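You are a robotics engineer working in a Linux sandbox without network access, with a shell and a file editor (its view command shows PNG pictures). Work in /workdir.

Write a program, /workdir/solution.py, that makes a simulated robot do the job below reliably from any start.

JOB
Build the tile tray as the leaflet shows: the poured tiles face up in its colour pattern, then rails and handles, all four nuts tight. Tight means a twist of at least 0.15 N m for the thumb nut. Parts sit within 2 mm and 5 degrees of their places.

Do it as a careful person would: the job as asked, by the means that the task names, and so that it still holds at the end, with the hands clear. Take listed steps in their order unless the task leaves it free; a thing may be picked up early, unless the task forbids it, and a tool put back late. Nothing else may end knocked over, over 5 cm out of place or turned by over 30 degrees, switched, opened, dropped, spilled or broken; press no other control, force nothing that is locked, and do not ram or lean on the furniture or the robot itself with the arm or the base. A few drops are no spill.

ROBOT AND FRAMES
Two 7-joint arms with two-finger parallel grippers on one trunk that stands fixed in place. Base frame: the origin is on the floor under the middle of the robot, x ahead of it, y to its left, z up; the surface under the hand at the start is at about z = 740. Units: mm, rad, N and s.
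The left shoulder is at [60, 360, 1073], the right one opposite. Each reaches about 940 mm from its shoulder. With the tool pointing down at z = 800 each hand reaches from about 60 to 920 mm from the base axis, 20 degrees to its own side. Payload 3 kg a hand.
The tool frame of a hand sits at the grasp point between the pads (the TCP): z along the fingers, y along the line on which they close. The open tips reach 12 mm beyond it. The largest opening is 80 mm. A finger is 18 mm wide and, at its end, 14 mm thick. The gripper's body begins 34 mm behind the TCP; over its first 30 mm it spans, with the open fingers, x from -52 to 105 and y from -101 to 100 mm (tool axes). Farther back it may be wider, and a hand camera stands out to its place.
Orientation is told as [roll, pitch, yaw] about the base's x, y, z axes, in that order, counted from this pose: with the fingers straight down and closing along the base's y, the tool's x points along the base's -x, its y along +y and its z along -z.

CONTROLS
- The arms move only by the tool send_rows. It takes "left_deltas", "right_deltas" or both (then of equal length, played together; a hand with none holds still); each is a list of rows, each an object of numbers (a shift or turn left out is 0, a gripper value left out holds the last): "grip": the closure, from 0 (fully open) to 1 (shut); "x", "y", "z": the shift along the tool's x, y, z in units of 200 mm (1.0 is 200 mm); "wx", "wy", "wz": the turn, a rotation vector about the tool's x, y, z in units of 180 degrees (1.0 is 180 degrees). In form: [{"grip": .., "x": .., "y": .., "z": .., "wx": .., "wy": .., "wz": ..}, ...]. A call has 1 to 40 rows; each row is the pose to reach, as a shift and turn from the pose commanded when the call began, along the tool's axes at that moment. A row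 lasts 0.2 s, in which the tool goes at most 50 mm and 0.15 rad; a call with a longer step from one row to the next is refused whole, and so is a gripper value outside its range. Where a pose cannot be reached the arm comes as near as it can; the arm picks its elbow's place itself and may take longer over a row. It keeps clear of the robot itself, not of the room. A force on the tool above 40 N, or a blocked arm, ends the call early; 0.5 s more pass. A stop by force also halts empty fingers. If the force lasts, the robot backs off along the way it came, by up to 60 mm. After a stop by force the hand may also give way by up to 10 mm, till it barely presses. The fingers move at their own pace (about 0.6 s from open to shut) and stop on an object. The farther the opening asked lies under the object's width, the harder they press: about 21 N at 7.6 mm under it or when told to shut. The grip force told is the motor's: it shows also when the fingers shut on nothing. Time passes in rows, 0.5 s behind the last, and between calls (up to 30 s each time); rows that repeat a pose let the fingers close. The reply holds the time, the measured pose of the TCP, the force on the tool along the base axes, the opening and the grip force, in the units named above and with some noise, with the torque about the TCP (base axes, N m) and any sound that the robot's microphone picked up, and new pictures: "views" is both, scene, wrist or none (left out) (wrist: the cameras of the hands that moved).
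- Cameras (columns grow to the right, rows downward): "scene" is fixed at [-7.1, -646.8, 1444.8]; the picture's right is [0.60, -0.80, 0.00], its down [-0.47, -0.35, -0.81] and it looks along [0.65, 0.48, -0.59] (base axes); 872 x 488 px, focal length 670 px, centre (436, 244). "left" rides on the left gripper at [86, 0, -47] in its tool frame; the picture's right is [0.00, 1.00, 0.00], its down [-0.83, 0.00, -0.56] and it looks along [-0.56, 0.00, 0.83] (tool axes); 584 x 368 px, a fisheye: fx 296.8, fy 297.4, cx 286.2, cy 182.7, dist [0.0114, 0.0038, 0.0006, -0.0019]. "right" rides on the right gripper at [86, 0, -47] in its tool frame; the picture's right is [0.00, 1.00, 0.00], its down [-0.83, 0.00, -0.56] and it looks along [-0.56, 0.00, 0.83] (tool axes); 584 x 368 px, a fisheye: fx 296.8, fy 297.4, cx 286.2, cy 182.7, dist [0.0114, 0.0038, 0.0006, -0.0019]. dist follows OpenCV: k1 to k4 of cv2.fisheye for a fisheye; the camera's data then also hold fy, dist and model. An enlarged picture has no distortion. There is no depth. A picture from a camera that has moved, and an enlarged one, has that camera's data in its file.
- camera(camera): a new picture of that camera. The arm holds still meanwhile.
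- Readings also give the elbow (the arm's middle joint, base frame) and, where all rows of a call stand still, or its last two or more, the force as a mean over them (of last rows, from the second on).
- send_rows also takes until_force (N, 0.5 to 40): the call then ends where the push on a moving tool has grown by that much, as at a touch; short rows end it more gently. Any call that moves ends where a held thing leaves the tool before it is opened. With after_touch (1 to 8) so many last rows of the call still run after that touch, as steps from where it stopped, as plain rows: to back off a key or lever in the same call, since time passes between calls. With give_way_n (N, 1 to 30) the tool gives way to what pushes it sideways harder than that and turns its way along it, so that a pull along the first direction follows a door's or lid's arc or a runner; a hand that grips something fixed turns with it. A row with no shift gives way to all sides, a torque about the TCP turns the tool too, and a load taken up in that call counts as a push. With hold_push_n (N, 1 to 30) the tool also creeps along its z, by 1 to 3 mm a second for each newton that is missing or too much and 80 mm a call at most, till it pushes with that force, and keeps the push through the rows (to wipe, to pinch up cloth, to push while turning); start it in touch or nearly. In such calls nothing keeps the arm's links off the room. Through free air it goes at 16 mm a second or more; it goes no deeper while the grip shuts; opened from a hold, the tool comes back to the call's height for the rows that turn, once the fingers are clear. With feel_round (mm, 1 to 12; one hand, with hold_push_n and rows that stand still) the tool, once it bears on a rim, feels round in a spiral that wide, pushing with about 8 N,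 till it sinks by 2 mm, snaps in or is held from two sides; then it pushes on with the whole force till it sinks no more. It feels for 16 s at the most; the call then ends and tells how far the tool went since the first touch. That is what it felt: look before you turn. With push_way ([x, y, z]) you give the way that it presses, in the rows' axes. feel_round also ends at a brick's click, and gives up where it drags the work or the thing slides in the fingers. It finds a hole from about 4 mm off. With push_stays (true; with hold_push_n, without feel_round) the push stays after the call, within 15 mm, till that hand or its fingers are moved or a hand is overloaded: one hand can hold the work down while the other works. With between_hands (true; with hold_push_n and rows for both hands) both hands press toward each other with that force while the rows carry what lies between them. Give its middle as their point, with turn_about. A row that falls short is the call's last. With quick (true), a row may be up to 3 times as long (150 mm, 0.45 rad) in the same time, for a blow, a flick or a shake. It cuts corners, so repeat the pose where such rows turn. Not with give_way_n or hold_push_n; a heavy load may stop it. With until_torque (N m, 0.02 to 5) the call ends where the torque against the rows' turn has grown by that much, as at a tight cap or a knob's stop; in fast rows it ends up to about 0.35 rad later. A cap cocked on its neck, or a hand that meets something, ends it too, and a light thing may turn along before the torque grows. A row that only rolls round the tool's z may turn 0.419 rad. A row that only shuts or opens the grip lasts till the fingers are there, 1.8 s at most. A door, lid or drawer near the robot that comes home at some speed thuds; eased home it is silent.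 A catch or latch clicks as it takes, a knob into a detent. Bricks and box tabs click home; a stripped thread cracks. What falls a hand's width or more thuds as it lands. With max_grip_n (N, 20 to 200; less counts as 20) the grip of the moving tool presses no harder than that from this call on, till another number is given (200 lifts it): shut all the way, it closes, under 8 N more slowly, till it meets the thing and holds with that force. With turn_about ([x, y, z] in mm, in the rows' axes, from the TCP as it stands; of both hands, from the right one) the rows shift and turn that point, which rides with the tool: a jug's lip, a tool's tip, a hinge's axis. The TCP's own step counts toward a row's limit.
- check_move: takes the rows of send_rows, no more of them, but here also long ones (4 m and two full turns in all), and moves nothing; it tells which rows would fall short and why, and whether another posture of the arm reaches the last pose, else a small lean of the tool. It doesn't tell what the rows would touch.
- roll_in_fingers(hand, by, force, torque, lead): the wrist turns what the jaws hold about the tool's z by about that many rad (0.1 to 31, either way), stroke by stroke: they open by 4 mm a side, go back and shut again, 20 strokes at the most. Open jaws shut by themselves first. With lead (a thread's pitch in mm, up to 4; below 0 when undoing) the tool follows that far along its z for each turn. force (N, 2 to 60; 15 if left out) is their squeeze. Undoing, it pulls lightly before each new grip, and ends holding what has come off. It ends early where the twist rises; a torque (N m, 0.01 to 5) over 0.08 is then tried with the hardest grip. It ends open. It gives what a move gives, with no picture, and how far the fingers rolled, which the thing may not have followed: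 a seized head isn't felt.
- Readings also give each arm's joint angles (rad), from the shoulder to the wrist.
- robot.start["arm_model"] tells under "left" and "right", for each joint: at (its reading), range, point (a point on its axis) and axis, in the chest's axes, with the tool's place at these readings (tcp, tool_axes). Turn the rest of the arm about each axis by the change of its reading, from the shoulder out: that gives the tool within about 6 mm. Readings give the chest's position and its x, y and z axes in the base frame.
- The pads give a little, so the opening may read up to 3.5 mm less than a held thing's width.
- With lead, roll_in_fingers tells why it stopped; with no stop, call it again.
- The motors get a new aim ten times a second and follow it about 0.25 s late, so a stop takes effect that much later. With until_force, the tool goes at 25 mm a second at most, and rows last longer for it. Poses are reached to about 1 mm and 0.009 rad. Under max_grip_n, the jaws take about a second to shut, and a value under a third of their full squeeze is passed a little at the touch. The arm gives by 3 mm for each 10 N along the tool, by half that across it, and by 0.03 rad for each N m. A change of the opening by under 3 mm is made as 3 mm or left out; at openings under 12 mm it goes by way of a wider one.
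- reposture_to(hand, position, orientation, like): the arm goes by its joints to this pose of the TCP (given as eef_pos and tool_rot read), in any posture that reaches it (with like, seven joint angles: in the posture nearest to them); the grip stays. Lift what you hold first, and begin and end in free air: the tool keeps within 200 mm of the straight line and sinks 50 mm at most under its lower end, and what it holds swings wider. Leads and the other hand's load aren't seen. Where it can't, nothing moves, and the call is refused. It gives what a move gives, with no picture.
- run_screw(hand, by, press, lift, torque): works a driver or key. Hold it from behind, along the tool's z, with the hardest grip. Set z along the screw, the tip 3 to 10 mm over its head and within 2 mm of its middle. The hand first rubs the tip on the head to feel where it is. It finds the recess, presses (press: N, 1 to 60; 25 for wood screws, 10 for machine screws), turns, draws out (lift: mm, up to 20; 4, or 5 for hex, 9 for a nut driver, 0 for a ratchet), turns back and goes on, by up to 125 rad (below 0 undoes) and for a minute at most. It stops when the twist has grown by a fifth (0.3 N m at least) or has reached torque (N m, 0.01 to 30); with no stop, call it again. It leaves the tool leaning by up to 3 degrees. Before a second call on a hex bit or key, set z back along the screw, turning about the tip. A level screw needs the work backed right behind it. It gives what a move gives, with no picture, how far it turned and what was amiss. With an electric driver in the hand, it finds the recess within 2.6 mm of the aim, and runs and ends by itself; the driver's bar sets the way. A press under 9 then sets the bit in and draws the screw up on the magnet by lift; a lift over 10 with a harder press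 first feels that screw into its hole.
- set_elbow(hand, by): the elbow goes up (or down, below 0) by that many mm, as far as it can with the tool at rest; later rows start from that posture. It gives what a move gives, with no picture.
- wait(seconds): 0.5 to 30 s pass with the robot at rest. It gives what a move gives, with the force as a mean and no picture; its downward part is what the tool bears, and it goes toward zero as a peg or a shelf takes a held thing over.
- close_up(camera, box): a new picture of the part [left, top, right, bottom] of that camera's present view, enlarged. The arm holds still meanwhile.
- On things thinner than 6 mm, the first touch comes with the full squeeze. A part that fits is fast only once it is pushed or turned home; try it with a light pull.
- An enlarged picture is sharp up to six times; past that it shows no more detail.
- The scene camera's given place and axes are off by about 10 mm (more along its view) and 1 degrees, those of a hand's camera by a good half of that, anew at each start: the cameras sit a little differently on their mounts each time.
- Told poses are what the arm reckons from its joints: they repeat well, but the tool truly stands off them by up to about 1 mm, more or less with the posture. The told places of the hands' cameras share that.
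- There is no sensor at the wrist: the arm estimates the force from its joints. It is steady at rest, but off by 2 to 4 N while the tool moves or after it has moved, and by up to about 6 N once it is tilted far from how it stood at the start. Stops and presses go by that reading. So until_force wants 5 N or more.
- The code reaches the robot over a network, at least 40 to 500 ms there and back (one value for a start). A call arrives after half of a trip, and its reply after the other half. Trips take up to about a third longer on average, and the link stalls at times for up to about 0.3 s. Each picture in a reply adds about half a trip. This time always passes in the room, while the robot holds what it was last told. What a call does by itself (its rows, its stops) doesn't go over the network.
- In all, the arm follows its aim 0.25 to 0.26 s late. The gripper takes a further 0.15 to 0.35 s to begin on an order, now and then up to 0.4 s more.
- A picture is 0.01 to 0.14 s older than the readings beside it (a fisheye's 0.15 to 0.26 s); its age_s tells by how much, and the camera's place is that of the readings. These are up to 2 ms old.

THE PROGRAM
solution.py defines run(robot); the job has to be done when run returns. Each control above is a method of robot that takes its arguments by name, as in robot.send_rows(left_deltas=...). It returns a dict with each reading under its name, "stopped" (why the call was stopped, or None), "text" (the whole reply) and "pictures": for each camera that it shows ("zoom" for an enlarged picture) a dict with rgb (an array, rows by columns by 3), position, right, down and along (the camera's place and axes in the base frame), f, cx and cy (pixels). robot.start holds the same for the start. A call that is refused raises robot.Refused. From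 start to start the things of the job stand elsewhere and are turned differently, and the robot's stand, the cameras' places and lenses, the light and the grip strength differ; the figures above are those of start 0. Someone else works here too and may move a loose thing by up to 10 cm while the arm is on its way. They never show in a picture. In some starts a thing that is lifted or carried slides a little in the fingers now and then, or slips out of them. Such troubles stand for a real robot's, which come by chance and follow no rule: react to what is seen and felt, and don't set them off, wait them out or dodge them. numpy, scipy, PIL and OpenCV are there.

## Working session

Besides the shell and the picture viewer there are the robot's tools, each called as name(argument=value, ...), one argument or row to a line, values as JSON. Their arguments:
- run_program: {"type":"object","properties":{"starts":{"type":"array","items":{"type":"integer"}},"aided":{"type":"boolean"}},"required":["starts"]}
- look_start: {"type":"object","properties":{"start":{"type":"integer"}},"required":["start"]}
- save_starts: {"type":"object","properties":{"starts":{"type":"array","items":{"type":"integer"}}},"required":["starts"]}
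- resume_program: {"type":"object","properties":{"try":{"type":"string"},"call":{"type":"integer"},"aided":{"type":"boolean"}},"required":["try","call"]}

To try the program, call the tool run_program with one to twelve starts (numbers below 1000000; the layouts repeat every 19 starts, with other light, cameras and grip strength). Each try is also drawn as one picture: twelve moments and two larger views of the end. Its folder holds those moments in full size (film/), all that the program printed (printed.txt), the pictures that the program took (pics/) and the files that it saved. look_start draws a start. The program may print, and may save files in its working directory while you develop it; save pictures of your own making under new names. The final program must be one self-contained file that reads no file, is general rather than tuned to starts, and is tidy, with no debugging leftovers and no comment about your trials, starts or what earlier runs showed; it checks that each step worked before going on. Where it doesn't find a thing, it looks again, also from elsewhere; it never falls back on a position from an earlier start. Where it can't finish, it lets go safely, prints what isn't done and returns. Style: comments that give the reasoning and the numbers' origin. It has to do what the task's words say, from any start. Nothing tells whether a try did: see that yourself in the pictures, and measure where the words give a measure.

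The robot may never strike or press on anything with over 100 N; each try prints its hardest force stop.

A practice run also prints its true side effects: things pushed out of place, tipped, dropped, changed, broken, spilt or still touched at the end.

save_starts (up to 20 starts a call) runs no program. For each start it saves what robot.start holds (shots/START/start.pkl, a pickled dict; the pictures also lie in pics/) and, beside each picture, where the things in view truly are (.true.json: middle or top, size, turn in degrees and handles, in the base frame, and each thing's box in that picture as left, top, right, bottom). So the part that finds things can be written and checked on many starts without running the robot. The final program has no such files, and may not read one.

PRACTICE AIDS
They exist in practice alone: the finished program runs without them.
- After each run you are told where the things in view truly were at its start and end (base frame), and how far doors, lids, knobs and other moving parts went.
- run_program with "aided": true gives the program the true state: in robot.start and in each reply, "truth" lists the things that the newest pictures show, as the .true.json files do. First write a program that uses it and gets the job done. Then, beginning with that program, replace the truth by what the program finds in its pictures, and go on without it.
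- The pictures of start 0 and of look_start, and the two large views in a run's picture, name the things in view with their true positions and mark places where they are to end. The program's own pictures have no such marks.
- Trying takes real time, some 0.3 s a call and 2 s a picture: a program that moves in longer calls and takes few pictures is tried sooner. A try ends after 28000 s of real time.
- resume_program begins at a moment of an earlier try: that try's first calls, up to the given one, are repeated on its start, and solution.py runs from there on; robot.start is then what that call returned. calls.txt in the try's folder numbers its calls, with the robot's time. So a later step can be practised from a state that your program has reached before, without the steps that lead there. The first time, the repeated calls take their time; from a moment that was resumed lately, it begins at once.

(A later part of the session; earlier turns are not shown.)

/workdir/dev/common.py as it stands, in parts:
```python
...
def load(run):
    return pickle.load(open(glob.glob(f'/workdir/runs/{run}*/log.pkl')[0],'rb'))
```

```bash
cd /workdir && sed -n 1,370p src/g_job.py
```

```text
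# ----------------------------------------------------------------------------
# The job
# ----------------------------------------------------------------------------

# Tool poses (x, y to the arm's own side, z, pitch) from which the two cameras see the whole table,
# and further ones for when something isn't found.
SURVEY = ((700, 250, 1070, 0.1), (600, 430, 1070, 0.2), (470, 270, 1070, 0.25))
SEARCH = ((780, 480, 1000, 0.15), (600, 60, 1060, 0.35), (450, 500, 1000, 0.3), (420, 80, 1000, 0.3))
# Views of the tray for calibrating a camera: (swing, pitch, aside), as varied as the reach allows.
CALIBRATION = ((0.8, 0.05, 70), (0.1, 0.35, -100), (-0.1, 0.25, 100), (-0.8, 0.05, -70))

# The freedom of further fits, as in ON_TABLE.
# The pads centre a part, but a calibrated camera may see it up to 1 mm aside, and then its place as well.
PICKED = np.array([6, 1, 0.4, 0.004, 0.006, 0.008])    # in the fingers, and still on its ground
GRIPPED = np.array([0.3, 0.3, 0.3, 0, 0.004, 0.004])   # at PADS: they leave a held part little freedom,
SLID = np.array([0.4, 0.3, 6, 0, 0.08, 0.004])         # unless it slides down or pivots between them
OFFERED = np.array([2, 8, 2, 0, 0.01, 0.08])           # by the other hand, in which it may have pivoted
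STUD = np.array([1, 1, 0, 0, 0, 0])
MOUNTED = np.array([5, 5, 4, 0.08, 0.08, 0.08])
PADS = frame((0, 0, 8))  # where the pads hold a part, in the tool's frame


def visible(kind, freedom):
    """A nut's outline hardly shows a turn, nor a bar's one about its length."""
    return freedom * ((1, 1, 1, 0, 0, 0) if part_of(kind) == "nut" else (1, 1, 1, 0.1, 1, 1) if is_bar(kind) else 1)


def box(pose, length, width, height):
    return apply(pose, list(itertools.product((-length / 2, length / 2), (-width / 2, width / 2), (0, height))))


def displacement(kind, first, second):
    """How far a part's corners lie apart between two poses."""
    return float(np.linalg.norm(apply(first, CORNERS[kind]) - apply(second, CORNERS[kind]), axis=1).max())


def nearest(kind, pose, other):
    """Of a thing's symmetric poses the one that is turned most like another pose."""
    return max(symmetric(kind, pose), key=lambda pose: pose[:3, 0] @ other[:3, 0])


def hand_eye(tools, sightings, tray):
    """The camera's mount with which all sightings of the level tray agree best, and their
    misfit in units of a sighting's noise (0.3 mm, 1.2 mrad)."""
    def misfits(values):
        mount, back = nudged(MOUNT, values[:6]), inverse(nudged(tray, np.array([*values[6:9], 0, 0, values[9]])))
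        errors = [back @ tool @ mount @ sighting for tool, sighting in zip(tools, sightings)]
        return np.array([values[8] / 0.4, *np.ravel([[e[:3, 3] / 0.3, turn_of(e[:3, :3]) / 0.0012] for e in errors])])

    result = least_squares(misfits, np.zeros(10), x_scale=[1, 1, 1, 0.01, 0.01, 0.01, 1, 1, 1, 0.01])
    return nudged(MOUNT, result.x[:6]), nudged(tray, np.array([*result.x[6:9], 0, 0, result.x[9]])), np.sqrt(np.mean(result.fun ** 2))


class Job:
    def __init__(self, robot):
        readings = dict(robot.start)
        self.arms = [Arm(robot, readings, name) for name in ("left", "right")]
        self.table = Table()
        self.planner = Planner(self.table, self.arms)
        self.tight = set()       # the places of the nuts that have taken the full twist
        self.mended = Counter()  # how often each place's part has been corrected

    # -- getting about

    def park(self, arm, gap=None):
        self.route(arm, arm.home, gap)
        if arm.swing > 0.3:
            arm.straighten()

    def travel(self, arm, goal, gap=None):
        """Sends the other arm home, then this one to a pose."""
        for other in self.arms:
            if other is not arm and apart(other.aim, other.home) > 20:
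                self.park(other)
        if arm.swing > 0.9:
            self.park(arm)
        self.route(arm, goal, gap)

    def hover(self, arm, goal, gap=None):
        """Goes to a pose, or as much higher as the hand needs there."""
        points = apply(goal, hand_points(round(gap or arm.gap)))
        self.travel(arm, raised(goal, max(5 - self.table.relief(5).clearance(points), 0)), gap)

    def route(self, arm, goal, gap=None):
        """Up, across and down: as low as is safe, so that a slipping part doesn't fall far,
        and rather round the leaflet than over it."""
        relief = self.table.relief(12)
        if self.table.leaflet is None:  # the tallest thing could then be anywhere
            relief.fill(CORNERS["leaflet"][:, 2].max() + 15)
        elif apart(arm.aim, goal) > 40:  # someone may have put a part in the way since the last look
            relief.fill(HANDLE_HEIGHT)
        points = hand_points(round(max(arm.gap, gap or 0)))
        if arm.thing:
            points = np.vstack([points, apply(arm.held, Thing(arm.thing.kind, np.eye(4)).points)])
        middle = arm.pose_at((arm.coordinates(arm.aim) + arm.coordinates(goal)) / 2)
        options = []
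        for detour in (0, 80, 160, 240):
            stations = [shifted(middle, (-detour, 0, 0)), goal] if detour else [goal]
            # A part isn't carried out over the table's edge, where a slip would lose it.
            allowed = self.table.inside(stations[0][:3, 3]) > 40 if arm.thing else stations[0][0, 3] > 330
            if not detour or allowed and arm.reaches(stations[0]):
                poses = [arm.aim, *arm.path(arm.aim, stations, 15)]
                height = 10 + max(pose[2, 3] - relief.clearance(apply(pose, points)) for pose in poses)
                options.append((max(height, min(arm.aim[2, 3], goal[2, 3])) + detour / 4, height, stations))
        _, height, stations = min(options, key=lambda option: option[0])
        lifted = [raised(pose, max(height - pose[2, 3], 0)) for pose in (arm.aim, *stations)]
        # Each corner is given twice: the arm follows late and would cut it.
        first = [lifted[0]] * 2 if height > arm.aim[2, 3] + 1 else []
        last = [lifted[-1], goal] if height > goal[2, 3] + 1 else []
        # A handle that slips out at over 0.2 m/s would land on its side, and a rail or nut may too.
        gently = arm.thing and arm.thing.kind not in COLOURS
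        arm.move(*first, *lifted[1:], *last, goal, step=25 if gently else 45, gap=gap)

    # -- looking

    def pictures(self, spots):
        """Views of the table from both sides, with the fingers nearly shut to hide little."""
        views = []
        for arm in sorted(self.arms, key=lambda arm: -apart(arm.aim, arm.home)):
            for x, y, z, pitch in spots:
                self.travel(arm, upright((x, y * arm.side, z), 0, pitch), None if arm.thing else 14)
                views.append((arm, arm.look()))
        return views

    def find_ground(self, views):
        """Finds the table, the leaflet and the tray."""
        table = self.table
        table.find_outline(views)
        if table.outline is None:
            raise Mishap("the table wasn't found")
        table.leaflet = table.find_large(views, "leaflet") or table.leaflet
        table.tray = table.find_large(views, "tray") or table.tray
        if not (table.leaflet and table.tray):
            raise Mishap("the tray or the leaflet wasn't found")

    def calibrate(self, arm):
        """The cameras sit up to 10 mm and a degree off their told mounts; the tray serves as a target."""
        tools, sightings, tray = [], [], self.table.tray.pose
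        for swing, pitch, aside in CALIBRATION:
            self.hover(arm, arm.vantage(tray[:3, 3] + UP * FLOOR, 290, swing, pitch, aside), 14)
            view = arm.zoom(box(tray, 280, 230, STUD_TOP))
            pose, _ = fit(view, SHAPES["tray"], tray, spans=(16, 8))
            pose, support = fit(view, SHAPES["tray"], pose, freedom=FREE, spans=(6, 3, 1.5, 1))
            if support > 0.5:
                tools.append(view.tool)
                sightings.append(inverse(view.pose) @ pose)
        if len(tools) < 3:
            raise Mishap(f"the {arm.name} camera doesn't show the tray clearly")
        mount, tray, misfit = hand_eye(tools, sightings, level(*tray[:2, 3], TABLE_Z, yaw_of(tray)))
        note('calibrate', arm.name, len(tools), misfit, (inverse(MOUNT) @ mount)[:3, 3], tray[:3, 3])  # dbg
        if misfit > 3.5:
            raise Mishap(f"the views of the {arm.name} camera don't agree")
        arm.mount, self.table.tray.pose = mount, tray

    def get_bearings(self):
        for attempt in range(3):
            try:
                views = self.pictures(SURVEY + SEARCH[:2 * attempt])
                self.find_ground([view for _, view in views])
                for arm in reversed(self.arms):
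                    self.calibrate(arm)
                for arm, view in views:
                    view.pose = view.tool @ arm.mount
                tray = self.table.tray
                self.find_ground([view for _, view in views])
                self.table.tray = tray
                self.table.observe([view for _, view in views])
                return
            except Mishap as mishap:
                trouble = mishap
                note('bearings', mishap)  # dbg
        raise Unfinished(trouble)

    def survey(self, spots=SURVEY):
        """Looks over the whole table again."""
        table, views = self.table, [view for _, view in self.pictures(spots)]
        tray = table.find_large(views, "tray")
        if tray:  # once parts are in, only one of its two symmetric poses is the right one
            pose = nearest("tray", tray.pose, table.tray.pose)
            if displacement("tray", pose, table.tray.pose) > 4:
                note('tray moved', displacement("tray", pose, table.tray.pose))  # dbg
                table.tray.pose = pose
        table.observe(views)
        note('survey', tray is not None, dict(table.missing()))  # dbg

    def search(self, kind):
        """Looks for a kind of part from ever other sides: at the tray from close by, then all over the table."""
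        table, views = self.table, []
        for arm in self.arms:
            if table.missing()[kind]:
                for swing in (-0.7, 0.7):
                    self.hover(arm, arm.vantage(table.tray.pose[:3, 3], 270, swing, 0.35), 14)
                    views.append(arm.zoom(box(table.tray.pose, 420, 370, 0)))
                table.observe(views)
        if table.missing()[kind]:
            self.survey(SEARCH)

    def glance(self, arm):
        """Brings the parts under a hand up to date."""
        missing = self.table.missing()
        self.table.observe([arm.look()])
        if self.table.missing() - missing:
            raise Mishap(f"a part is no longer where it was: {dict(self.table.missing() - missing)}")

    def measure_tray(self, view, *others, without=None):
        """Refits the tray, with what is on it, in a close-up; `others` are bodies that aren't on the table."""
        table, tray = self.table, self.table.tray
        around = [*table.bodies(tray, *table.built), *others]
        start = level(*tray.pose[:2, 3], TABLE_Z, yaw_of(tray.pose))
        pose, support = fit(view, table.assembly(without), start, around, CLOSE, (4, 2, 1))
        if support < 0.6:
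            pose, support = max((pose, support), fit(view, table.assembly(without), start, around, CLOSE, (16, 8, 4, 2, 1)),
                                key=lambda result: result[1])
        note('  tray', support, pose[:3, 3], np.degrees(yaw_of(pose)), 'moved', displacement("tray", pose, tray.pose))  # dbg
        if support < 0.36:
            raise Mishap("the tray isn't where it was")
        tray.pose = pose

    def measure_stud(self, view, *others):
        """The parts on the tray have up to 0.8 mm of play: the stud nearest to the camera has the last word."""
        tray = self.table.tray
        stud = min((tray.pose @ stud for stud in STUDS), key=lambda stud: np.linalg.norm(stud[:3, 3] - view.eye))
        around = [(SHAPES["tray"][:-8], tray.pose), *self.table.bodies(tray), *others]
        pose, support = fit(view, stud_shape(), stud, around, STUD, (1.5, 1, 0.7))
        note('  stud', support, (pose - stud)[:2, 3])  # dbg
        if support > 0.6:
            tray.pose = shifted(tray.pose, (pose - stud)[:3, 3])

    def measure_held(self, arm, view):
        """Refits the part in the fingers."""
        kind, before, around = arm.thing.kind, arm.held, self.table.bodies()
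        shape = [solid.moved(inverse(PADS) @ before) for solid in SHAPES[kind]]
        _, staying = fit(view, shape, view.tool @ PADS, around, visible(kind, GRIPPED), (1.5, 1))
        pads, sliding = fit(view, shape, view.tool @ PADS, around, visible(kind, SLID), (7, 3, 1.5, 1))
        note('  held', staying, sliding, *dpose(view.tool @ PADS, pads))  # dbg
        if max(staying, sliding) < 0.25 and kind != "nut":  # a nut's edges may be too faint
            raise Mishap("the part doesn't show in the fingers")
        # More freedom alone finds up to 0.14 more of the edges; after a slide it finds 0.4 more.
        if sliding > staying + 0.15:
            arm.held = inverse(view.tool) @ pads @ inverse(PADS) @ before

    # -- handling parts

    def close_on(self, arm, tool, opening, width, above=UP):
        """Comes down round a thing and shuts the fingers."""
        arm.set_gap(opening)
        arm.move(shifted(tool, 20 * above), step=30)
        self.planner.trying = tool
        if arm.feel(tool, 8, 9) and (arm.pose - tool)[:3, 3] @ above > 2:
            raise Mishap("the fingers met something on their way down")
        gripped_at = arm.pose
        arm.set_gap(0)
        if not arm.holds(width):
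            raise Mishap(f"the fingers shut to {arm.gap} mm on a thing {width} mm wide")
        return gripped_at

    def side_view(self, kind, pose):
        """A close-up of a part's surroundings, from another side than those that have failed,
        and of a bar across its length, where a raised end shows."""
        options = []
        for arm, each, swing in itertools.product(self.arms, symmetric(kind, pose), (0, 0.5, -0.5)):
            tool = upright(apply(each, UP * (130 if is_bar(kind) else 85)), yaw_of(each) + np.pi / 2 + swing)
            options.append((self.planner.effort(arm, tool) + 2 * abs(swing), arm, tool))
        _, arm, tool = min(options, key=lambda option: option[0])
        self.planner.trying = tool
        self.hover(arm, tool, OPEN)
        return arm.zoom(box(pose, *(CORNERS[kind].max(0) * (2, 2, 1) + (90, 90, 0))))

    def approach(self, arm, thing, tool):
        """Hovers over a tool pose at a loose part and measures the part from close by."""
        table, before, kind = self.table, thing.pose, thing.kind
        # One view leaves the height of a part that lies on other things unsure by 8 mm.
        also = [self.side_view(kind, before)] if thing.on_top else []
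        self.planner.trying = tool
        self.hover(arm, raised(tool, 110 if is_bar(kind) else 75), OPEN)
        self.glance(arm)
        if thing not in table.loose or apart(thing.pose, before) > 15:
            raise Mishap("the part has been moved")
        view = arm.zoom(thing.corners + (0 if is_bar(kind) else 0.4) * (thing.corners - thing.corners.mean(0)))
        if part_of(kind) == "rail" and not thing.on_top:
            thing.kind = rail_kind(view, thing, table.bodies(thing))
        found = table.confirm(view, thing, (9, 5) * thing.on_top + (3, 1.5, 1), CLOSE, also)
        note('  part', found, thing.pose[:3, 3], np.degrees(yaw_of(thing.pose)), 'moved', (thing.pose - before)[:3, 3])  # dbg
        if not found:
            if thing.on_top:
                table.loose.remove(thing)
            thing.on_top = True  # it may lean on something: the next fit allows for that
            raise Mishap("the part doesn't show clearly from close by")
        if part_of(kind) == "nut" and not thing.on_top:
            thing.kind, thing.pose = nut_lie(view, thing)
        if thing.kind != kind:
            raise Mishap("another face of the part is up")

    def held_view(self, arm):
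        return arm.zoom(box(arm.pose @ arm.held, *(CORNERS[arm.thing.kind].max(0) * (2, 2, 1) + (16, 16, 0))))

    def pick(self, grip):
        arm, thing, table = grip.arm, grip.thing, self.table
        width, way = HANDLING[thing.kind].width, inverse(grip.pose) @ grip.tool
        note('pick', thing.kind, arm.name, thing.pose[:3, 3], 'cost', grip.cost, 'lean', np.degrees(np.arccos(-way[2, 2])), 'swing', arm.swing)  # dbg
        self.approach(arm, thing, grip.tool)
        pose = nearest(thing.kind, thing.pose, grip.pose)
        tool = pose @ way
        opening = self.planner.opening(table.relief(1, thing), tool, width)
        if opening is None:
            raise Mishap("there is no room for the fingers")
        arm.held = as_held(thing.kind, pose, self.close_on(arm, tool, opening, width))
        arm.thing = thing
        table.loose.remove(thing)
        table.in_hand.append(thing)
        if thing.kind in ("fallen handle", *TUMBLED):  # too few of their edges show between the fingers
            arm.move(raised(tool, 35), step=15)
            return
        view = self.held_view(arm)
        pose, support = fit(view, *thing.body, table.bodies(), visible(thing.kind, PICKED), (6, 3, 1.5, 1))
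        note('  picked', support, *dpose(thing.pose, pose))  # dbg
        if support > 0.3:
            arm.held = inverse(view.tool) @ pose
        arm.move(raised(tool, 35), raised(tool, 35), step=15)
        self.measure_held(arm, self.held_view(arm))

    def push(self, drag):
        """Slides a part with the fingertips. Sunk 3.5 mm into its give, the arm presses with about 8 N."""
        arm = drag.arm
        self.planner.trying = drag.tool
        arm.set_gap(0)
        arm.move(raised(drag.tool, 10), step=30)
        if not arm.feel(raised(drag.tool, -7), 2, 6) or abs((arm.pose - drag.tool)[2, 3]) > 5:
            raise Mishap("the fingertips didn't meet the part's top")
        pressed = raised(arm.aim, -3.5)
        stopped = arm.send([pressed, pressed, shifted(pressed, drag.shift)], 8)
        drag.thing.pose = shifted(drag.thing.pose, (arm.pose - pressed)[:3, 3] * (0.95, 0.95, 0))
        arm.forget_aim()
        arm.move(raised(arm.aim, 80), step=25)
        arm.set_gap(OPEN)
        if stopped:
            raise Mishap(stopped)

    def take_off(self, arm):
        """Books that a hand no longer carries its part; returns the part, posed where it was."""
        thing, arm.thing = arm.thing, None
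        thing.pose = arm.pose @ arm.held
        self.table.in_hand.remove(thing)
        return thing

    def set_down(self, arm, takers, reserved=()):
        """Lays the held part on a free spot."""
        planner, table, thing = self.planner, self.table, arm.thing
        width = HANDLING[thing.kind].width
        for _ in range(3):
            thing.pose = arm.pose @ arm.held
            pose = planner.rest(arm, arm.held, planner.resting_poses(thing, takers, reserved), table.relief(2), width)
            if pose is None:
                raise Unfinished("there is no free spot on the table")
            if apart(pose @ inverse(arm.held), arm.aim) < 30 and arm.aim[2, 3] > pose[2, 3] + 70:
                break
            self.travel(arm, raised(pose @ inverse(arm.held), 70))
            table.observe([arm.look()])
            if table.relief(12).clearance(Thing(thing.kind, pose).points) > -1:
                break
        note('set down', thing.kind, pose[:3, 3])  # dbg
        tool = planner.trying = pose @ inverse(arm.held)
        self.travel(arm, raised(tool, 20))
        arm.feel(raised(tool, -1), 6, 6)
        self.take_off(arm)
        arm.set_gap(width + 8)
        thing.pose, thing.on_top = level(*thing.pose[:2, 3], TABLE_Z, yaw_of(thing.pose)), False
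        table.loose.append(thing)
```

```bash
cd /workdir && sed -n 371,720p src/g_job.py
```

```text
        arm.move(raised(arm.aim, 30))

    def set_upright(self, grip):
        """Stands a fallen bar up. Near the table a hand can't lean by over 25 degrees to its side,
        so the other hand takes the bar over by its top, in the air."""
        giver, thing, (kind, _) = grip.arm, grip.thing, FALLEN[grip.thing.kind]
        taker, width = self.arms[giver is self.arms[0]], HANDLING[kind].width
        self.pick(grip)
        giving, held, taking = self.planner.meeting(giver, taker)
        note('meeting', giver.name, giving[:3, 3], np.degrees(giver.coordinates(giving)[3:]))  # dbg
        self.planner.trying = giving
        self.travel(giver, giving)
        pose, leaving = giver.pose @ held, taker
        self.route(taker, taker.way_out(pose @ taking)[-1], width + 20)
        try:
            taker.move(*taker.way_out(pose @ taking)[:2], step=30)
            around = [*self.table.bodies(), (finger_shape(round(giver.gap)), giver.pose)]
            seen, support = fit(taker.zoom(apply(pose, CORNERS[kind])), SHAPES[kind], pose, around, OFFERED, (12, 6, 3, 1.5))
            note('  offered', support, *dpose(pose, seen))  # dbg
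            pose = seen if support > 0.5 else pose
            taker.held = as_held(kind, pose, self.close_on(taker, pose @ taking, width + 20, width, pose[:3, 2]))
            thing.kind, taker.thing, giver.thing, leaving = kind, thing, None, giver
        finally:
            leaving.set_gap(width + 20)
            leaving.move(*leaving.way_out(leaving.aim), step=30)
        self.measure_held(taker, self.held_view(taker))
        self.set_down(taker, self.arms)

    def tumble(self, grip):
        """Tips an upset nut onto its next face: let go with an edge just over the table, it falls the rest of the way."""
        arm, thing = grip.arm, grip.thing
        self.pick(grip)
        middle = UP * CORNERS[thing.kind][:, 2].max() / 2
        arm.held = arm.held @ frame(middle, turn((0, TUMBLE, 0))) @ level(0, 0, -15)
        thing.kind = TUMBLED[thing.kind]
        self.set_down(arm, self.arms)

    def shift(self, move):
        """Carries out a Move or a Drag."""
        if move is None:
            raise Mishap("a part can't be gripped where it lies")
        if isinstance(move, Drag):
            note('drag', move.thing.kind, move.arm.name, move.thing.pose[:3, 3], move.shift, 'cost', move.cost)  # dbg
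            before = move.thing.pose
            self.approach(move.arm, move.thing, move.tool)
            self.push(move._replace(tool=shifted(move.tool, (move.thing.pose - before)[:3, 3])))
            self.glance(move.arm)
        else:
            self.pick(move.grip)
            self.set_down(move.grip.arm, move.takers, move.reserved)

    def slide_tray(self, places):
        """One step toward a spot where the arms reach all of these places."""
        table = self.table
        grip, goal, in_the_way = self.planner.tray_move(places)
        note('tray move', goal[:3, 3], np.degrees(yaw_of(goal)), [thing.kind for thing in in_the_way])  # dbg
        if in_the_way:
            reserved = [(SHAPES["tray"], pose) for pose in between(table.tray.pose, goal)]
            self.shift(self.planner.freeing_move(in_the_way, self.arms, reserved))
            return
        arm, way = grip.arm, inverse(grip.pose) @ grip.tool
        self.planner.trying = grip.tool
        self.travel(arm, raised(grip.tool, 130), OPEN)
        self.glance(arm)
        self.measure_tray(arm.zoom(box(table.tray.pose, 270, 220, STUD_TOP)))
        if any(swept(table.tray.pose, goal, thing.points) for thing in table.loose):
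            return
        self.close_on(arm, table.tray.pose @ way, grip.opening, BAR_WIDTH + 1)
        blocked = arm.send([pose @ way for pose in between(table.tray.pose, goal)[1:]], 8, until_force=20)
        table.tray.pose = arm.pose @ inverse(way)
        arm.set_gap(grip.opening)
        arm.move(raised(arm.aim, 130), raised(arm.aim, 130), step=30)
        arm.set_gap(OPEN)
        self.measure_tray(arm.zoom(box(table.tray.pose, 290, 240, STUD_TOP)))
        if blocked:
            raise Mishap(blocked)

    # -- mounting

    def line_up(self, arm, place):
        """Brings the held part to where one picture shows both it and its place; returns the
        tool's pose with the part seated. A bar would hide its studs, so it waits beside the tray."""
        table, handling = self.table, HANDLING[place.kind]
        for _ in range(3):
            _, seat = self.planner.seat(arm, arm.held, place, table.relief(2), leeway=3)
            if seat is None:
                raise Mishap("the part can't be mounted as it is held")
            way, tool = inverse(table.tray.pose) @ seat, seat @ inverse(arm.held)
            outward = unit(seat[:3, 3] - apply(table.tray.pose, UP * place.z))
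            self.planner.trying = tool
            self.hover(arm, shifted(tool, outward * 35 * is_bar(place.kind) + UP * (36 if place.kind in COLOURS else handling.entry + 14)))
            size = (200, 150) if is_bar(place.kind) else (110, 110)
            view = arm.zoom(np.vstack([box(level(*tool[:2, 3], seat[2, 3], yaw_of(seat)), *size, 0),
                                       apply(arm.pose @ arm.held, CORNERS[place.kind])]))
            before = arm.held
            self.measure_held(arm, view)
            held = SHAPES[place.kind], view.tool @ arm.held
            self.measure_tray(view, held)
            if place.kind not in COLOURS:
                self.measure_stud(view, held)
            if displacement(place.kind, before, arm.held) < 2.2 and apart(table.tray.pose @ way, seat) < 6:
                break
        return table.tray.pose @ way @ inverse(arm.held)

    def lower(self, arm, place, tool):
        """Lowers a tile or a bar by feel till it may be let go; tells whether it got there."""
        handling, held = HANDLING[place.kind], arm.held
        drop = min(self.planner.drop(self.table.relief(2), place.kind, tool), handling.drop)
        arm.move(raised(tool, handling.entry + 10), raised(tool, handling.entry + 10), raised(tool, handling.entry + 5), step=20)
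        # A bar's end that misses its stud hardly pushes back: it tips in the fingers, which only a picture shows.
        for height in sorted({max(handling.entry - 12, drop), drop}, reverse=True):
            arm.feel(raised(tool, height), 5, 7)
            note('  lowered', height, *dpose(raised(tool, height), arm.pose, True))  # dbg
            # A bar that has sunk a little in the fingers arrives early.
            if arm.pose[2, 3] > tool[2, 3] + height + (4.5 if is_bar(place.kind) and height == drop else 2):
                return False
            # Each move lands with a new small error: a tile that hangs off centre gets another try.
            for _ in range(3 * (place.kind in COLOURS)):
                if apart(arm.pose, tool) < 0.6:
                    break
                arm.move(raised(tool, height + 3), raised(tool, height), step=3)
                note('  again', *dpose(raised(tool, height), arm.pose, True))  # dbg
            # Over the tray a bar's ends are measured to 4 mm; one that misses its stud is left 12 mm behind.
            self.measure_held(arm, self.held_view(arm))
            if displacement(place.kind, held, arm.held) > (7 if is_bar(place.kind) else 2.2):
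                return False
        return True

    def start_nut(self, arm, place, tool):
        """Sets a nut on its stud. A centred one sinks 3 mm over the tip, one that misses under 1 mm."""
        top = raised(tool, HANDLING["nut"].entry)
        arm.move(raised(top, 3), step=10)
        arm.feel(raised(top, -8), 1, 5)
        note('  nut', *dpose(top, arm.pose, True))  # dbg
        return arm.pose[2, 3] < top[2, 3] - 2 and apart(arm.pose, top) < 1.3

    def tighten(self, arm, place):
        """Runs a nut down its 6 turns of thread (1 mm each) to a twist of 0.25 N m. The wrist feels
        a twist only to 0.1 N m, so a stop counts when a second try confirms it. Failing that, it goes
        on for 3 more turns: even the weakest grip slips on a seated nut only at over 0.2 N m."""
        rolled, stopped = 0, False
        while rolled < 57:
            reply = arm.call("roll_in_fingers", hand=arm.name, by=6 if stopped else 19, force=30, torque=0.25, lead=1.0)
            note('  rolled', reply.get('fingers rolled'), reply['stopped'], arm.pose[:3, 3])  # dbg
            if stopped and reply["stopped"] and reply["fingers rolled"] < 1.5:
                break
            rolled, stopped = rolled + max(reply["fingers rolled"], 3), reply["stopped"]
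        arm.forget_aim()
        arm.set_gap(NUT_WIDTH + 12)
        self.tight.add(place)

    def mount(self, grip, place):
        arm = grip.arm
        self.pick(grip)
        # Where a held nut sits along the pads is the least sure: further tries allow for that.
        for along in (0, 1.8, -1.8) if place.kind == "nut" else (0, 0):
            tool = self.line_up(arm, place) @ frame((along, 0, 0))
            if (self.start_nut if place.kind == "nut" else self.lower)(arm, place, tool):
                break
            arm.move(raised(tool, HANDLING[place.kind].entry + 14), step=10)
        else:
            raise Mishap("the part won't go into its place")
        self.take_off(arm)
        self.table.built.append(place)
        if place.kind == "nut":
            self.tighten(arm, place)
        else:
            arm.set_gap(HANDLING[place.kind].width + 8)
        arm.move(raised(arm.aim, 25), step=25)

    # -- checking

    def inspect(self, place):
        """Looks at a mounted part; returns its pose, or None if it isn't there."""
        table, kind = self.table, place.kind
        seat = table.tray.pose @ place.pose
        view = self.side_view(kind, seat)
        self.measure_tray(view, (SHAPES[kind], seat), without=place)
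        seat, around = table.tray.pose @ place.pose, table.bodies(place)
        fits = [fit(view, SHAPES[kind], seat, around, visible(kind, MOUNTED * wide), spans)
                for wide, spans in ((1, (3, 1.5, 1)), (2, (16, 8, 4, 2, 1)))]
        pose, support = fits[int(fits[1][1] > fits[0][1] + 0.05)]
        likeness = table.sight(view, Thing(kind, pose), around)[1]
        note('  seated', support, likeness, displacement(kind, seat, pose), *dpose(seat, pose), fits[1][1])  # dbg
        # Seen from outside, a rail's dark side hardly stands out from the board's: a quarter of its edges show.
        return pose if support > (0.15 if likeness > 0.85 else 0.4) and likeness > 0.5 else None

    def is_seated(self, place, pose):
        """A seated tile's corners are measured up to 2.5 mm off their places, a bar's up to 4.5 mm.
        A tile that hangs on a ridge has a corner 6 mm up, and a bar on a stud's top 13 mm or more."""
        seat = self.table.tray.pose @ place.pose
        if pose is None:
            return False
        if place.kind == "nut":
            return apart(pose, seat) < 3 and (pose - seat)[2, 3] < 2.5
        return displacement(place.kind, seat, pose) < (7.5 if is_bar(place.kind) else 3.8)

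    def check(self, place):
        """Tells whether a mounted part is as it should be; if not, takes one step to mend that."""
        table, planner = self.table, self.planner
        pose = self.inspect(place)
        if not self.is_seated(place, pose):  # a second look, before good work is undone
            planner.failed.append(planner.trying)
            pose = self.inspect(place)
        if self.is_seated(place, pose) and (place.kind != "nut" or place in self.tight):
            return True
        self.mended[place] += 1
        print('mending', PLACES.index(place), place.kind)  # dbg
        seat, thing = table.tray.pose @ place.pose, Thing(place.kind, pose, on_top=True)
        if pose is not None and place.kind == "nut" and apart(pose, seat) < 3:
            if self.mended[place] > 4:
                raise Unfinished("a nut won't run down its stud")
            self.tight.discard(place)
            grip = planner.best_grip(thing, place)
            if grip is None:
                raise Mishap("the nut can't be gripped on its stud")
            self.travel(grip.arm, raised(grip.tool, 40))
            self.close_on(grip.arm, grip.tool, grip.opening, NUT_WIDTH)
            self.tighten(grip.arm, place)
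            grip.arm.move(raised(grip.arm.aim, 25), step=25)
            return False
        if pose is not None and self.may_nudge(place, pose):
            shift = (seat - pose)[:3, 3] * (1, 1, 0)
            if drag := planner.fingertip(thing, shift + 1.5 * unit(shift), table.relief(1, place)):
                self.hover(drag.arm, raised(drag.tool, 30))
                self.push(drag)
                return False
        table.built.remove(place)
        self.tight.discard(place)
        if pose is None:
            raise Mishap("the part isn't in its place")
        table.loose.append(thing)
        return False

    def may_nudge(self, place, pose):
        """Whether a tile lies so near to its pocket that it will fall in when slid toward it."""
        seat = self.table.tray.pose @ place.pose
        return (place.kind in COLOURS and self.mended[place] <= 4
                and displacement(place.kind, seat, nearest(place.kind, pose, seat)) < 14)

    # -- the order of work

    def advance(self, place):
        """One step toward filling a place; tells whether it is done."""
        table, planner = self.table, self.planner
        if place in table.built:
            return self.check(place)
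        things = [thing for thing in table.loose if thing.kind == place.kind]
        seat = table.tray.pose @ place.pose
        dropped_in = [thing for thing in things if self.may_nudge(place, thing.pose)
                     or self.is_seated(place, nearest(place.kind, thing.pose, seat))]
        on_tray = [thing for thing in table.loose if thing.on_top]
        fallen = [thing for thing in table.loose if thing.kind in FALLEN]
        open_places = [other for other in PLACES if other not in table.built]
        if dropped_in:
            table.loose.remove(dropped_in[0])
            table.built.append(place)
        elif on_tray:
            self.shift(planner.freeing_move(on_tray, planner.takers(place)))
        elif fallen:
            if grip := planner.best_grip(fallen[0]):
                (self.set_upright if is_bar(grip.thing.kind) else self.tumble)(grip)
            else:
                self.shift(planner.freeing_move(fallen[:1], self.arms))
        elif not things:
            self.search(place.kind)
            if not any(part_of(thing.kind) == place.kind for thing in table.loose):
                raise Mishap(f"no {place.kind} part is to be seen")
        elif not planner.workable(open_places):
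            self.slide_tray(open_places)
        elif grip := planner.mounting_grip(place):
            self.mount(grip, place)
        else:
            self.shift(planner.freeing_move(things, planner.takers(place)))
        return False

    def recover(self):
        """Frees the hands and looks at everything anew."""
        lost = None
        for arm in self.arms:
            arm.call("wait", seconds=0.5)
            arm.forget_aim()
            if arm.thing and arm.holds(HANDLING[arm.thing.kind].width):
                arm.move(raised(arm.aim, 35), step=15)
                self.set_down(arm, self.arms)
                continue
            if arm.thing:
                lost = part_of(self.take_off(arm).kind)
            elif arm.readings[arm.name + "_grip_force"] > 5 and arm.gap > 3:
                arm.set_gap(arm.gap + 8)
            if arm.aim[2, 3] < TABLE_Z + 120:
                arm.move(raised(arm.aim, 60), step=20)
        self.survey()
        if lost:  # it may lie on the tray, in the way of the next part
            self.search(lost)

    def fill(self, place):
        note('=== PLACE', PLACES.index(place), place.kind)  # dbg
        trouble, mishaps = None, 0
        for _ in range(50):
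            try:
                if trouble:
                    self.recover()
                    trouble = None
                self.planner.trying = None
                self.arms[0].robot.checkpoint(self)  # dbg
                if self.advance(place):
                    return
            except Mishap as mishap:
                trouble, mishaps = mishap, mishaps + 1
                print('mishap at', PLACES.index(place), place.kind, str(mishap)[:70])  # dbg
                note('!!! MISHAP', mishap)  # dbg
                if self.planner.trying is not None:
                    self.planner.failed.append(self.planner.trying)
                if mishaps > 12:
                    break
        raise Unfinished(trouble or "no way was found to bring the next part to its place")

    def retire(self):
        """Lays down what is still held and takes both hands away."""
        for arm in self.arms:
            for _ in range(3):
                try:
                    if arm.thing:
                        self.set_down(arm, self.arms)
                    self.park(arm)
                    break
                except (Mishap, Unfinished) as trouble:
                    print(f"The {arm.name} hand couldn't be put away: {trouble}")
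                    self.planner.failed.append(self.planner.trying if self.planner.trying is not None else arm.aim)


def run(robot):
    robot = Rec(robot)  # dbg
    job, places = Job(robot), list(PLACES)
    try:
        if not robot.restore(job):  # dbg
          job.get_bearings()
        places = places[max(len(job.table.built) - 1, 0) + robot.done:] if job.table.built else places  # dbg
        while places:
            robot.done = 0; robot.place = places[0]  # dbg
            job.fill(places[0])
            places.pop(0)
    except Unfinished as trouble:
        print(f"Not finished, since {trouble}. Still to be mounted: {dict(Counter(place.kind for place in places))}")
    except Exception:  # dbg
        robot.save(); raise  # dbg
    job.retire()
    robot.save()  # dbg
```

```bash
cd /workdir && awk 'length>120 {print FILENAME": "FNR": "length": "$0}' solution.py; cat dev/ed.py; python3 -m pyflakes solution.py 2>&1 | head; python3 - <<'E'
import ast,re,collections
s=open('/workdir/solution.py').read(); t=ast.parse(s)
names=[]
for n in ast.walk(t):
    if isinstance(n,(ast.FunctionDef,ast.ClassDef)): names.append(n.name)
for n in t.body:
    if isinstance(n,ast.Assign):
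        for x in ast.walk(n.targets[0]):
            if isinstance(x,ast.Name): names.append(x.id)
    if isinstance(n,(ast.Import,ast.ImportFrom)):
        for a in n.names: names.append(a.asname or a.name)
for n in set(names):
    if len(re.findall(r'\b'+n+r'\b',s))<2: print('unused',n)
# unused locals
for f in ast.walk(t):
    if isinstance(f,ast.FunctionDef):
        st={x.id for x in ast.walk(f) if isinstance(x,ast.Name) and isinstance(x.ctx,ast.Store)}|{a.arg for a in f.args.args}
        ld={x.id for x in ast.walk(f) if isinstance(x,ast.Name) and isinstance(x.ctx,ast.Load)}
        if st-ld-{'_','self'}: print(f.name,st-ld-{'_','self'})
print([f.name for f in ast.walk(t) if isinstance(f,(ast.FunctionDef,ast.ClassDef)) and not ast.get_docstring(f)])
E
grep -n "note(\|dbg\|Rec\|dpose" solution.py
```

```text
solution.py: 261: 121:         for profile in ([[0, 12.3], [15, 12.3], [15, -7], [0, -7]], [[8, -3], [15, -3], [28, -20], [28, -40], [8, -40]]):
solution.py: 887: 123:                         any(self.add(views, thing) for thing in (Thing(kind, pose), *self.lifted(view, Thing(kind, pose))))
solution.py: 1234: 123:         repeats = sum(np.abs(tool - other).max() < 8 and np.abs(tool - other)[:3, :3].max() < 0.1 for other in self.failed)
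solution.py: 1249: 125:         for pose, (cost, grip) in itertools.product(symmetric(thing.kind, thing.pose), grip_poses(thing.kind, for_mounting)):
solution.py: 1259: 124:         return min(self.grips(thing, True, self.table.relief(2, thing, *without)), key=lambda grip: grip.cost, default=None)
solution.py: 1299: 125:                     height = 15 - relief.clearance(np.vstack([corners, *(apply(tool, hand_points(OPEN)) for tool in tools)]))
solution.py: 1334: 127:         return next((pose for pose, tool in tools if self.strain(arm, tool) < 0.8 and self.opening(relief, tool, width)), None)
solution.py: 1434: 121:         for end, along, yaw, pitch in itertools.product((-1, 1), (0, 35, -35), (0.5, -0.5), (0, 0.2, -0.2, 0.36, -0.36)):
solution.py: 1459: 125:         costs = (1 - (reached * shares[:, None]).max(0)).sum(1) + np.linalg.norm(goals[:, :3, 3] - tray[:3, 3], axis=1) / 100
solution.py: 1539: 134:     return nudged(MOUNT, result.x[:6]), nudged(tray, np.array([*result.x[6:9], 0, 0, result.x[9]])), np.sqrt(np.mean(result.fun ** 2))
solution.py: 1696: 124:             pose, support = max((pose, support), fit(view, table.assembly(without), start, around, CLOSE, (16, 8, 4, 2, 1)),
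solution.py: 1862: 125:             seen, support = fit(taker.zoom(apply(pose, CORNERS[kind])), SHAPES[kind], pose, around, OFFERED, (12, 6, 3, 1.5))
solution.py: 1873: 122:         """Tips an upset nut onto its next face: let go with an edge just over the table, it falls the rest of the way."""
solution.py: 1932: 139:             self.hover(arm, shifted(tool, outward * 35 * is_bar(place.kind) + UP * (36 if place.kind in COLOURS else handling.entry + 14)))
solution.py: 1950: 129:         arm.move(raised(tool, handling.entry + 10), raised(tool, handling.entry + 10), raised(tool, handling.entry + 5), step=20)
def sub(f,a,b,n=1):
    f='/workdir/src/'+f if '/' not in f else f
    s=open(f).read(); assert s.count(a)>=1,(f,a); open(f,'w').write(s.replace(a,b) if n==0 else s.replace(a,b,n))
def between(f,a,b,new):
    """replaces from the start of a up to (not including) b"""
    f='/workdir/src/'+f; s=open(f).read(); i=s.index(a); j=s.index(b,i) if b else len(s); open(f,'w').write(s[:i]+new+s[j:])
python3.13: No module named pyflakes
unused __len__
start_nut {'place'}
['frame', 'inverse', 'apply', 'shifted', 'raised', 'yaw_of', 'tilt_of', 'wrap', 'unit', 'prism', 'rectangle', 'circle', 'tray_shape', 'stud_shape', 'tile_shape', 'rail_shape', 'handle_shape', 'nut_shape', 'part_of', 'is_bar', 'nudged', 'Arm', 'symmetric', 'box', 'Job', 'run', '__init__', 'moved', 'pose', '__init__', 'eye', '_bend', 'project', 'rays', 'on_level', 'shows', 'colours', '__init__', '__len__', '__init__', 'body', 'corners', 'points', '__init__', 'fill', 'cells', 'under', '__init__', 'bodies', 'relief', 'discover', '__init__', 'call', 'pose', 'gap', 'joints', 'azimuth', 'pose_at', 'twist', 'rows', 'set_gap', 'view', '__init__', 'grips', 'neighbours', 'leaflet_distance', 'misfits', '__init__', 'park', 'get_bearings',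 'held_view', 'pick', 'mount', 'fill', 'reach', 'carried']
```

```bash
cd /workdir && ls; ls shots | wc -l; ls shots/200 shots/200/pics 2>/dev/null; python3 - <<'E'
import json,glob,collections
c=collections.Counter()
for d in sorted(glob.glob('/workdir/shots/*')):
    fs=glob.glob(d+'/pics/*scene*.true.json')
    if not fs: continue
    j=json.load(open(fs[0]))
    if not c: print(str(j)[:1500])
    c['n']+=1
print(c)
E
```

```text
dev
pics
runs
shots
solution.py
src
start0
t1.py
t2.py
t3.py
t4.py
t5.py
t6.py
t7.py
t8.py
view
87
shots/200:
pics
start.pkl

shots/200/pics:
000_left.json
000_left.png
000_left.true.json
000_right.json
000_right.png
000_right.true.json
000_scene.json
000_scene.png
000_scene.true.json
{'time_s': 0.0, 'things': [{'name': 'tray base', 'centre': [635.0, 30.0, 760.0], 'size': [258.0, 204.0, 41.0], 'yaw': 85.0, 'tilt': 0, 'foot_top_z': [740.0, 781.0], 'box': [251, 183, 437, 309]}, {'name': 'poured tile', 'centre': [640.0, 378.0, 744.0], 'size': [48.0, 48.0, 9.0], 'yaw': 14.0, 'tilt': 0, 'foot_top_z': [740.0, 749.0], 'box': [201, 172, 236, 192]}, {'name': 'poured tile', 'centre': [797.0, 369.0, 744.0], 'size': [48.0, 48.0, 9.0], 'yaw': -32.0, 'tilt': 0, 'foot_top_z': [740.0, 749.0], 'box': [267, 145, 294, 162]}, {'name': 'poured tile', 'centre': [475.0, 525.0, 744.0], 'size': [48.0, 48.0, 9.0], 'yaw': -27.0, 'tilt': 0, 'foot_top_z': [740.0, 749.0]}, {'name': 'poured tile', 'centre': [776.0, 273.0, 744.0], 'size': [48.0, 48.0, 9.0], 'yaw': 26.0, 'tilt': 0, 'foot_top_z': [740.0, 749.0], 'box': [290, 162, 320, 179]}, {'name': 'poured tile', 'centre': [538.0, 256.0, 744.0], 'size': [48.0, 48.0, 9.0], 'yaw': 136.0, 'tilt': 0, 'foot_top_z': [740.0, 749.0], 'box': [201, 216, 231, 237]}, {'name': 'poured tile', 'centre': [469.0, 413.0, 744.0], 'size': [48.0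, 48.0, 9.0], 'yaw': -130.0, 'tilt': 0, 'foot_top_z': [740.0, 749.0]}, {'name': 'poured tile', 'centre': [467.0, -1.0, 744.0], 'size': [48.0, 48.0, 9.0], 'yaw': 31.0, 'tilt': 0, 'foot_top_z': [740.0, 749.0], 'box': [265, 292, 304, 318]}, {'name': 'poured tile', 'centre': [572.0, 451.0, 744.0], 'size': [48.0, 48.0, 9.0], 'yaw': 171.0, 'tilt': 0, 'foot_top_z': [740.0, 749.0], 'box': [171, 174, 184, 191]}, {'name': 'pour
Counter({'n': 87})
```

```bash
cd /workdir && python3 - <<'E'
import json,glob,cv2,numpy as np
out=[]
for s in list(range(200,212)):
    for cam in ('scene',):
        j=json.load(open(f'shots/{s}/pics/000_{cam}.true.json'))
        im=cv2.imread(f'shots/{s}/pics/000_{cam}.png')
        for t in j['things']:
            if 'leaf' in t['name'] and 'box' in t:
                l,tp,r,b=t['box']; c=im[max(tp,0):b,max(l,0):r]
                out.append(cv2.resize(c,(330,300),interpolation=cv2.INTER_CUBIC)); break
print(len(out))
out=out[:12]
while len(out)%4: out.append(np.zeros_like(out[0]))
cv2.imwrite('view/a.png',np.vstack([np.hstack(out[i:i+4]) for i in range(0,len(out),4)]))
E
```

```text
0Traceback (most recent call last):
  File "<stdin>", line 14, in <module>
    return _nx.concatenate(arrs, 0, dtype=dtype, casting=casting)
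           ~~~~~~~~~~~~~~~^^^^^^^^^^^^^^^^^^^^^^^^^^^^^^^^^^^^^^^
ValueError: need at least one array to concatenate
```

View /workdir/view/a.png

```text
The path /workdir/view/a.png does not exist. Please provide a valid path.
```

```bash
cd /workdir && python3 - <<'E'
import json,glob,cv2,numpy as np
j=json.load(open(f'shots/200/pics/000_scene.true.json'))
print([t for t in j['things'] if 'tile' not in t['name']][-3:], j.keys())
out=[]
for s in list(range(200,206)):
    im=cv2.imread(f'shots/{s}/pics/000_scene.png'); out.append(cv2.resize(im[:330],None,fx=0.85,fy=0.85))
cv2.imwrite('view/a.png',np.vstack([np.hstack(out[i:i+2]) for i in range(0,len(out),2)]))
E
```

```text
[{'name': 'side rail', 'centre': [543.0, -106.0, 748.0], 'size': [258.0, 18.0, 16.0], 'yaw': 88.0, 'tilt': 0, 'foot_top_z': [740.0, 756.0], 'box': [502, 233, 608, 283]}, {'name': 'tray handle', 'centre': [848.0, -403.0, 758.0], 'size': [18.0, 204.0, 36.0], 'yaw': 75.0, 'tilt': 0, 'foot_top_z': [740.0, 776.0], 'box': [593, 61, 619, 138]}, {'name': 'side rail', 'centre': [757.0, -167.0, 748.0], 'size': [258.0, 18.0, 16.0], 'yaw': 175.0, 'tilt': 0, 'foot_top_z': [740.0, 756.0], 'box': [514, 118, 561, 218]}] dict_keys(['time_s', 'things'])
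```

View /workdir/view/a.png

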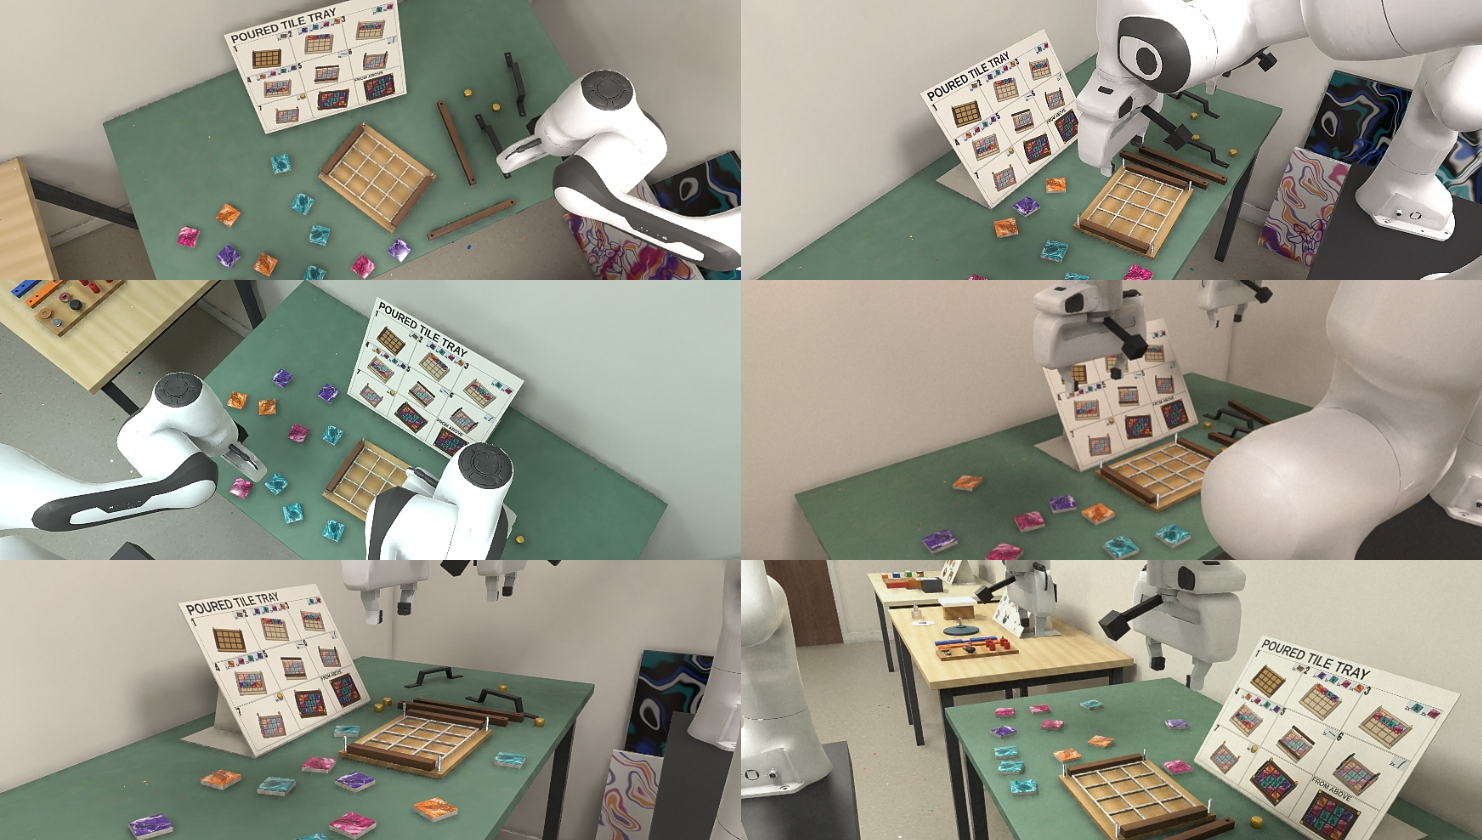

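```bash
cd /workdir && python3 - <<'E'
import glob,cv2,numpy as np
ref=cv2.imread('shots/205/pics/000_scene.png')
# the leaflet in 205, rectified by hand-picked corners
im=cv2.imread('shots/204/pics/000_scene.png')
src=np.float32([[178,601-560],[315,584-560],[371,697-560],[241,759-560]])/0.85
dst=np.float32([[0,0],[840,0],[840,600],[0,600]])
ref=cv2.warpPerspective(im,cv2.getPerspectiveTransform(src,dst),(840,600),flags=cv2.INTER_CUBIC)
sift=cv2.SIFT_create(); 
k0,d0=sift.detectAndCompute(cv2.resize(im,None,fx=3,fy=3,interpolation=cv2.INTER_CUBIC),None)
H0=cv2.getPerspectiveTransform(src*3,dst)
p0=cv2.perspectiveTransform(np.float32([[k.pt for k in k0]]),H0)[0]
ok=(p0>0).all(1)&(p0<[840,600]).all(1); p0,d0=p0[ok],d0[ok]
out=[]
for d in sorted(glob.glob('shots/*')):
    big=cv2.resize(cv2.imread(d+'/pics/000_scene.png'),None,fx=3,fy=3,interpolation=cv2.INTER_CUBIC)
    k,ds=sift.detectAndCompute(big,None)
    m=[a for a,b in cv2.BFMatcher().knnMatch(d0,ds,k=2) if a.distance<0.8*b.distance]
    if len(m)<15: continue
    H,inl=cv2.findHomography(np.float32([k[a.trainIdx].pt for a in m]),p0[[a.queryIdx for a in m]],cv2.RANSAC,6)
    if H is None or inl.sum()<25: continue
    w=cv2.warpPerspective(big,H,(840,600))[430:590,580:820].copy()
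    cv2.putText(w,d[6:],(2,155),0,0.5,(0,0,255),1); out.append((inl.sum(),w))
print(len(out))
out=[cv2.convertScaleAbs(w,alpha=1.35) for _,w in sorted(out,key=lambda o:-o[0])][:24]
while len(out)%6: out.append(np.zeros_like(out[0]))
cv2.imwrite('view/a.png',np.vstack([np.hstack(out[i:i+6]) for i in range(0,len(out),6)]))
E
```

```text
80<stdin>:24: RuntimeWarning: overflow encountered in scalar negative
```

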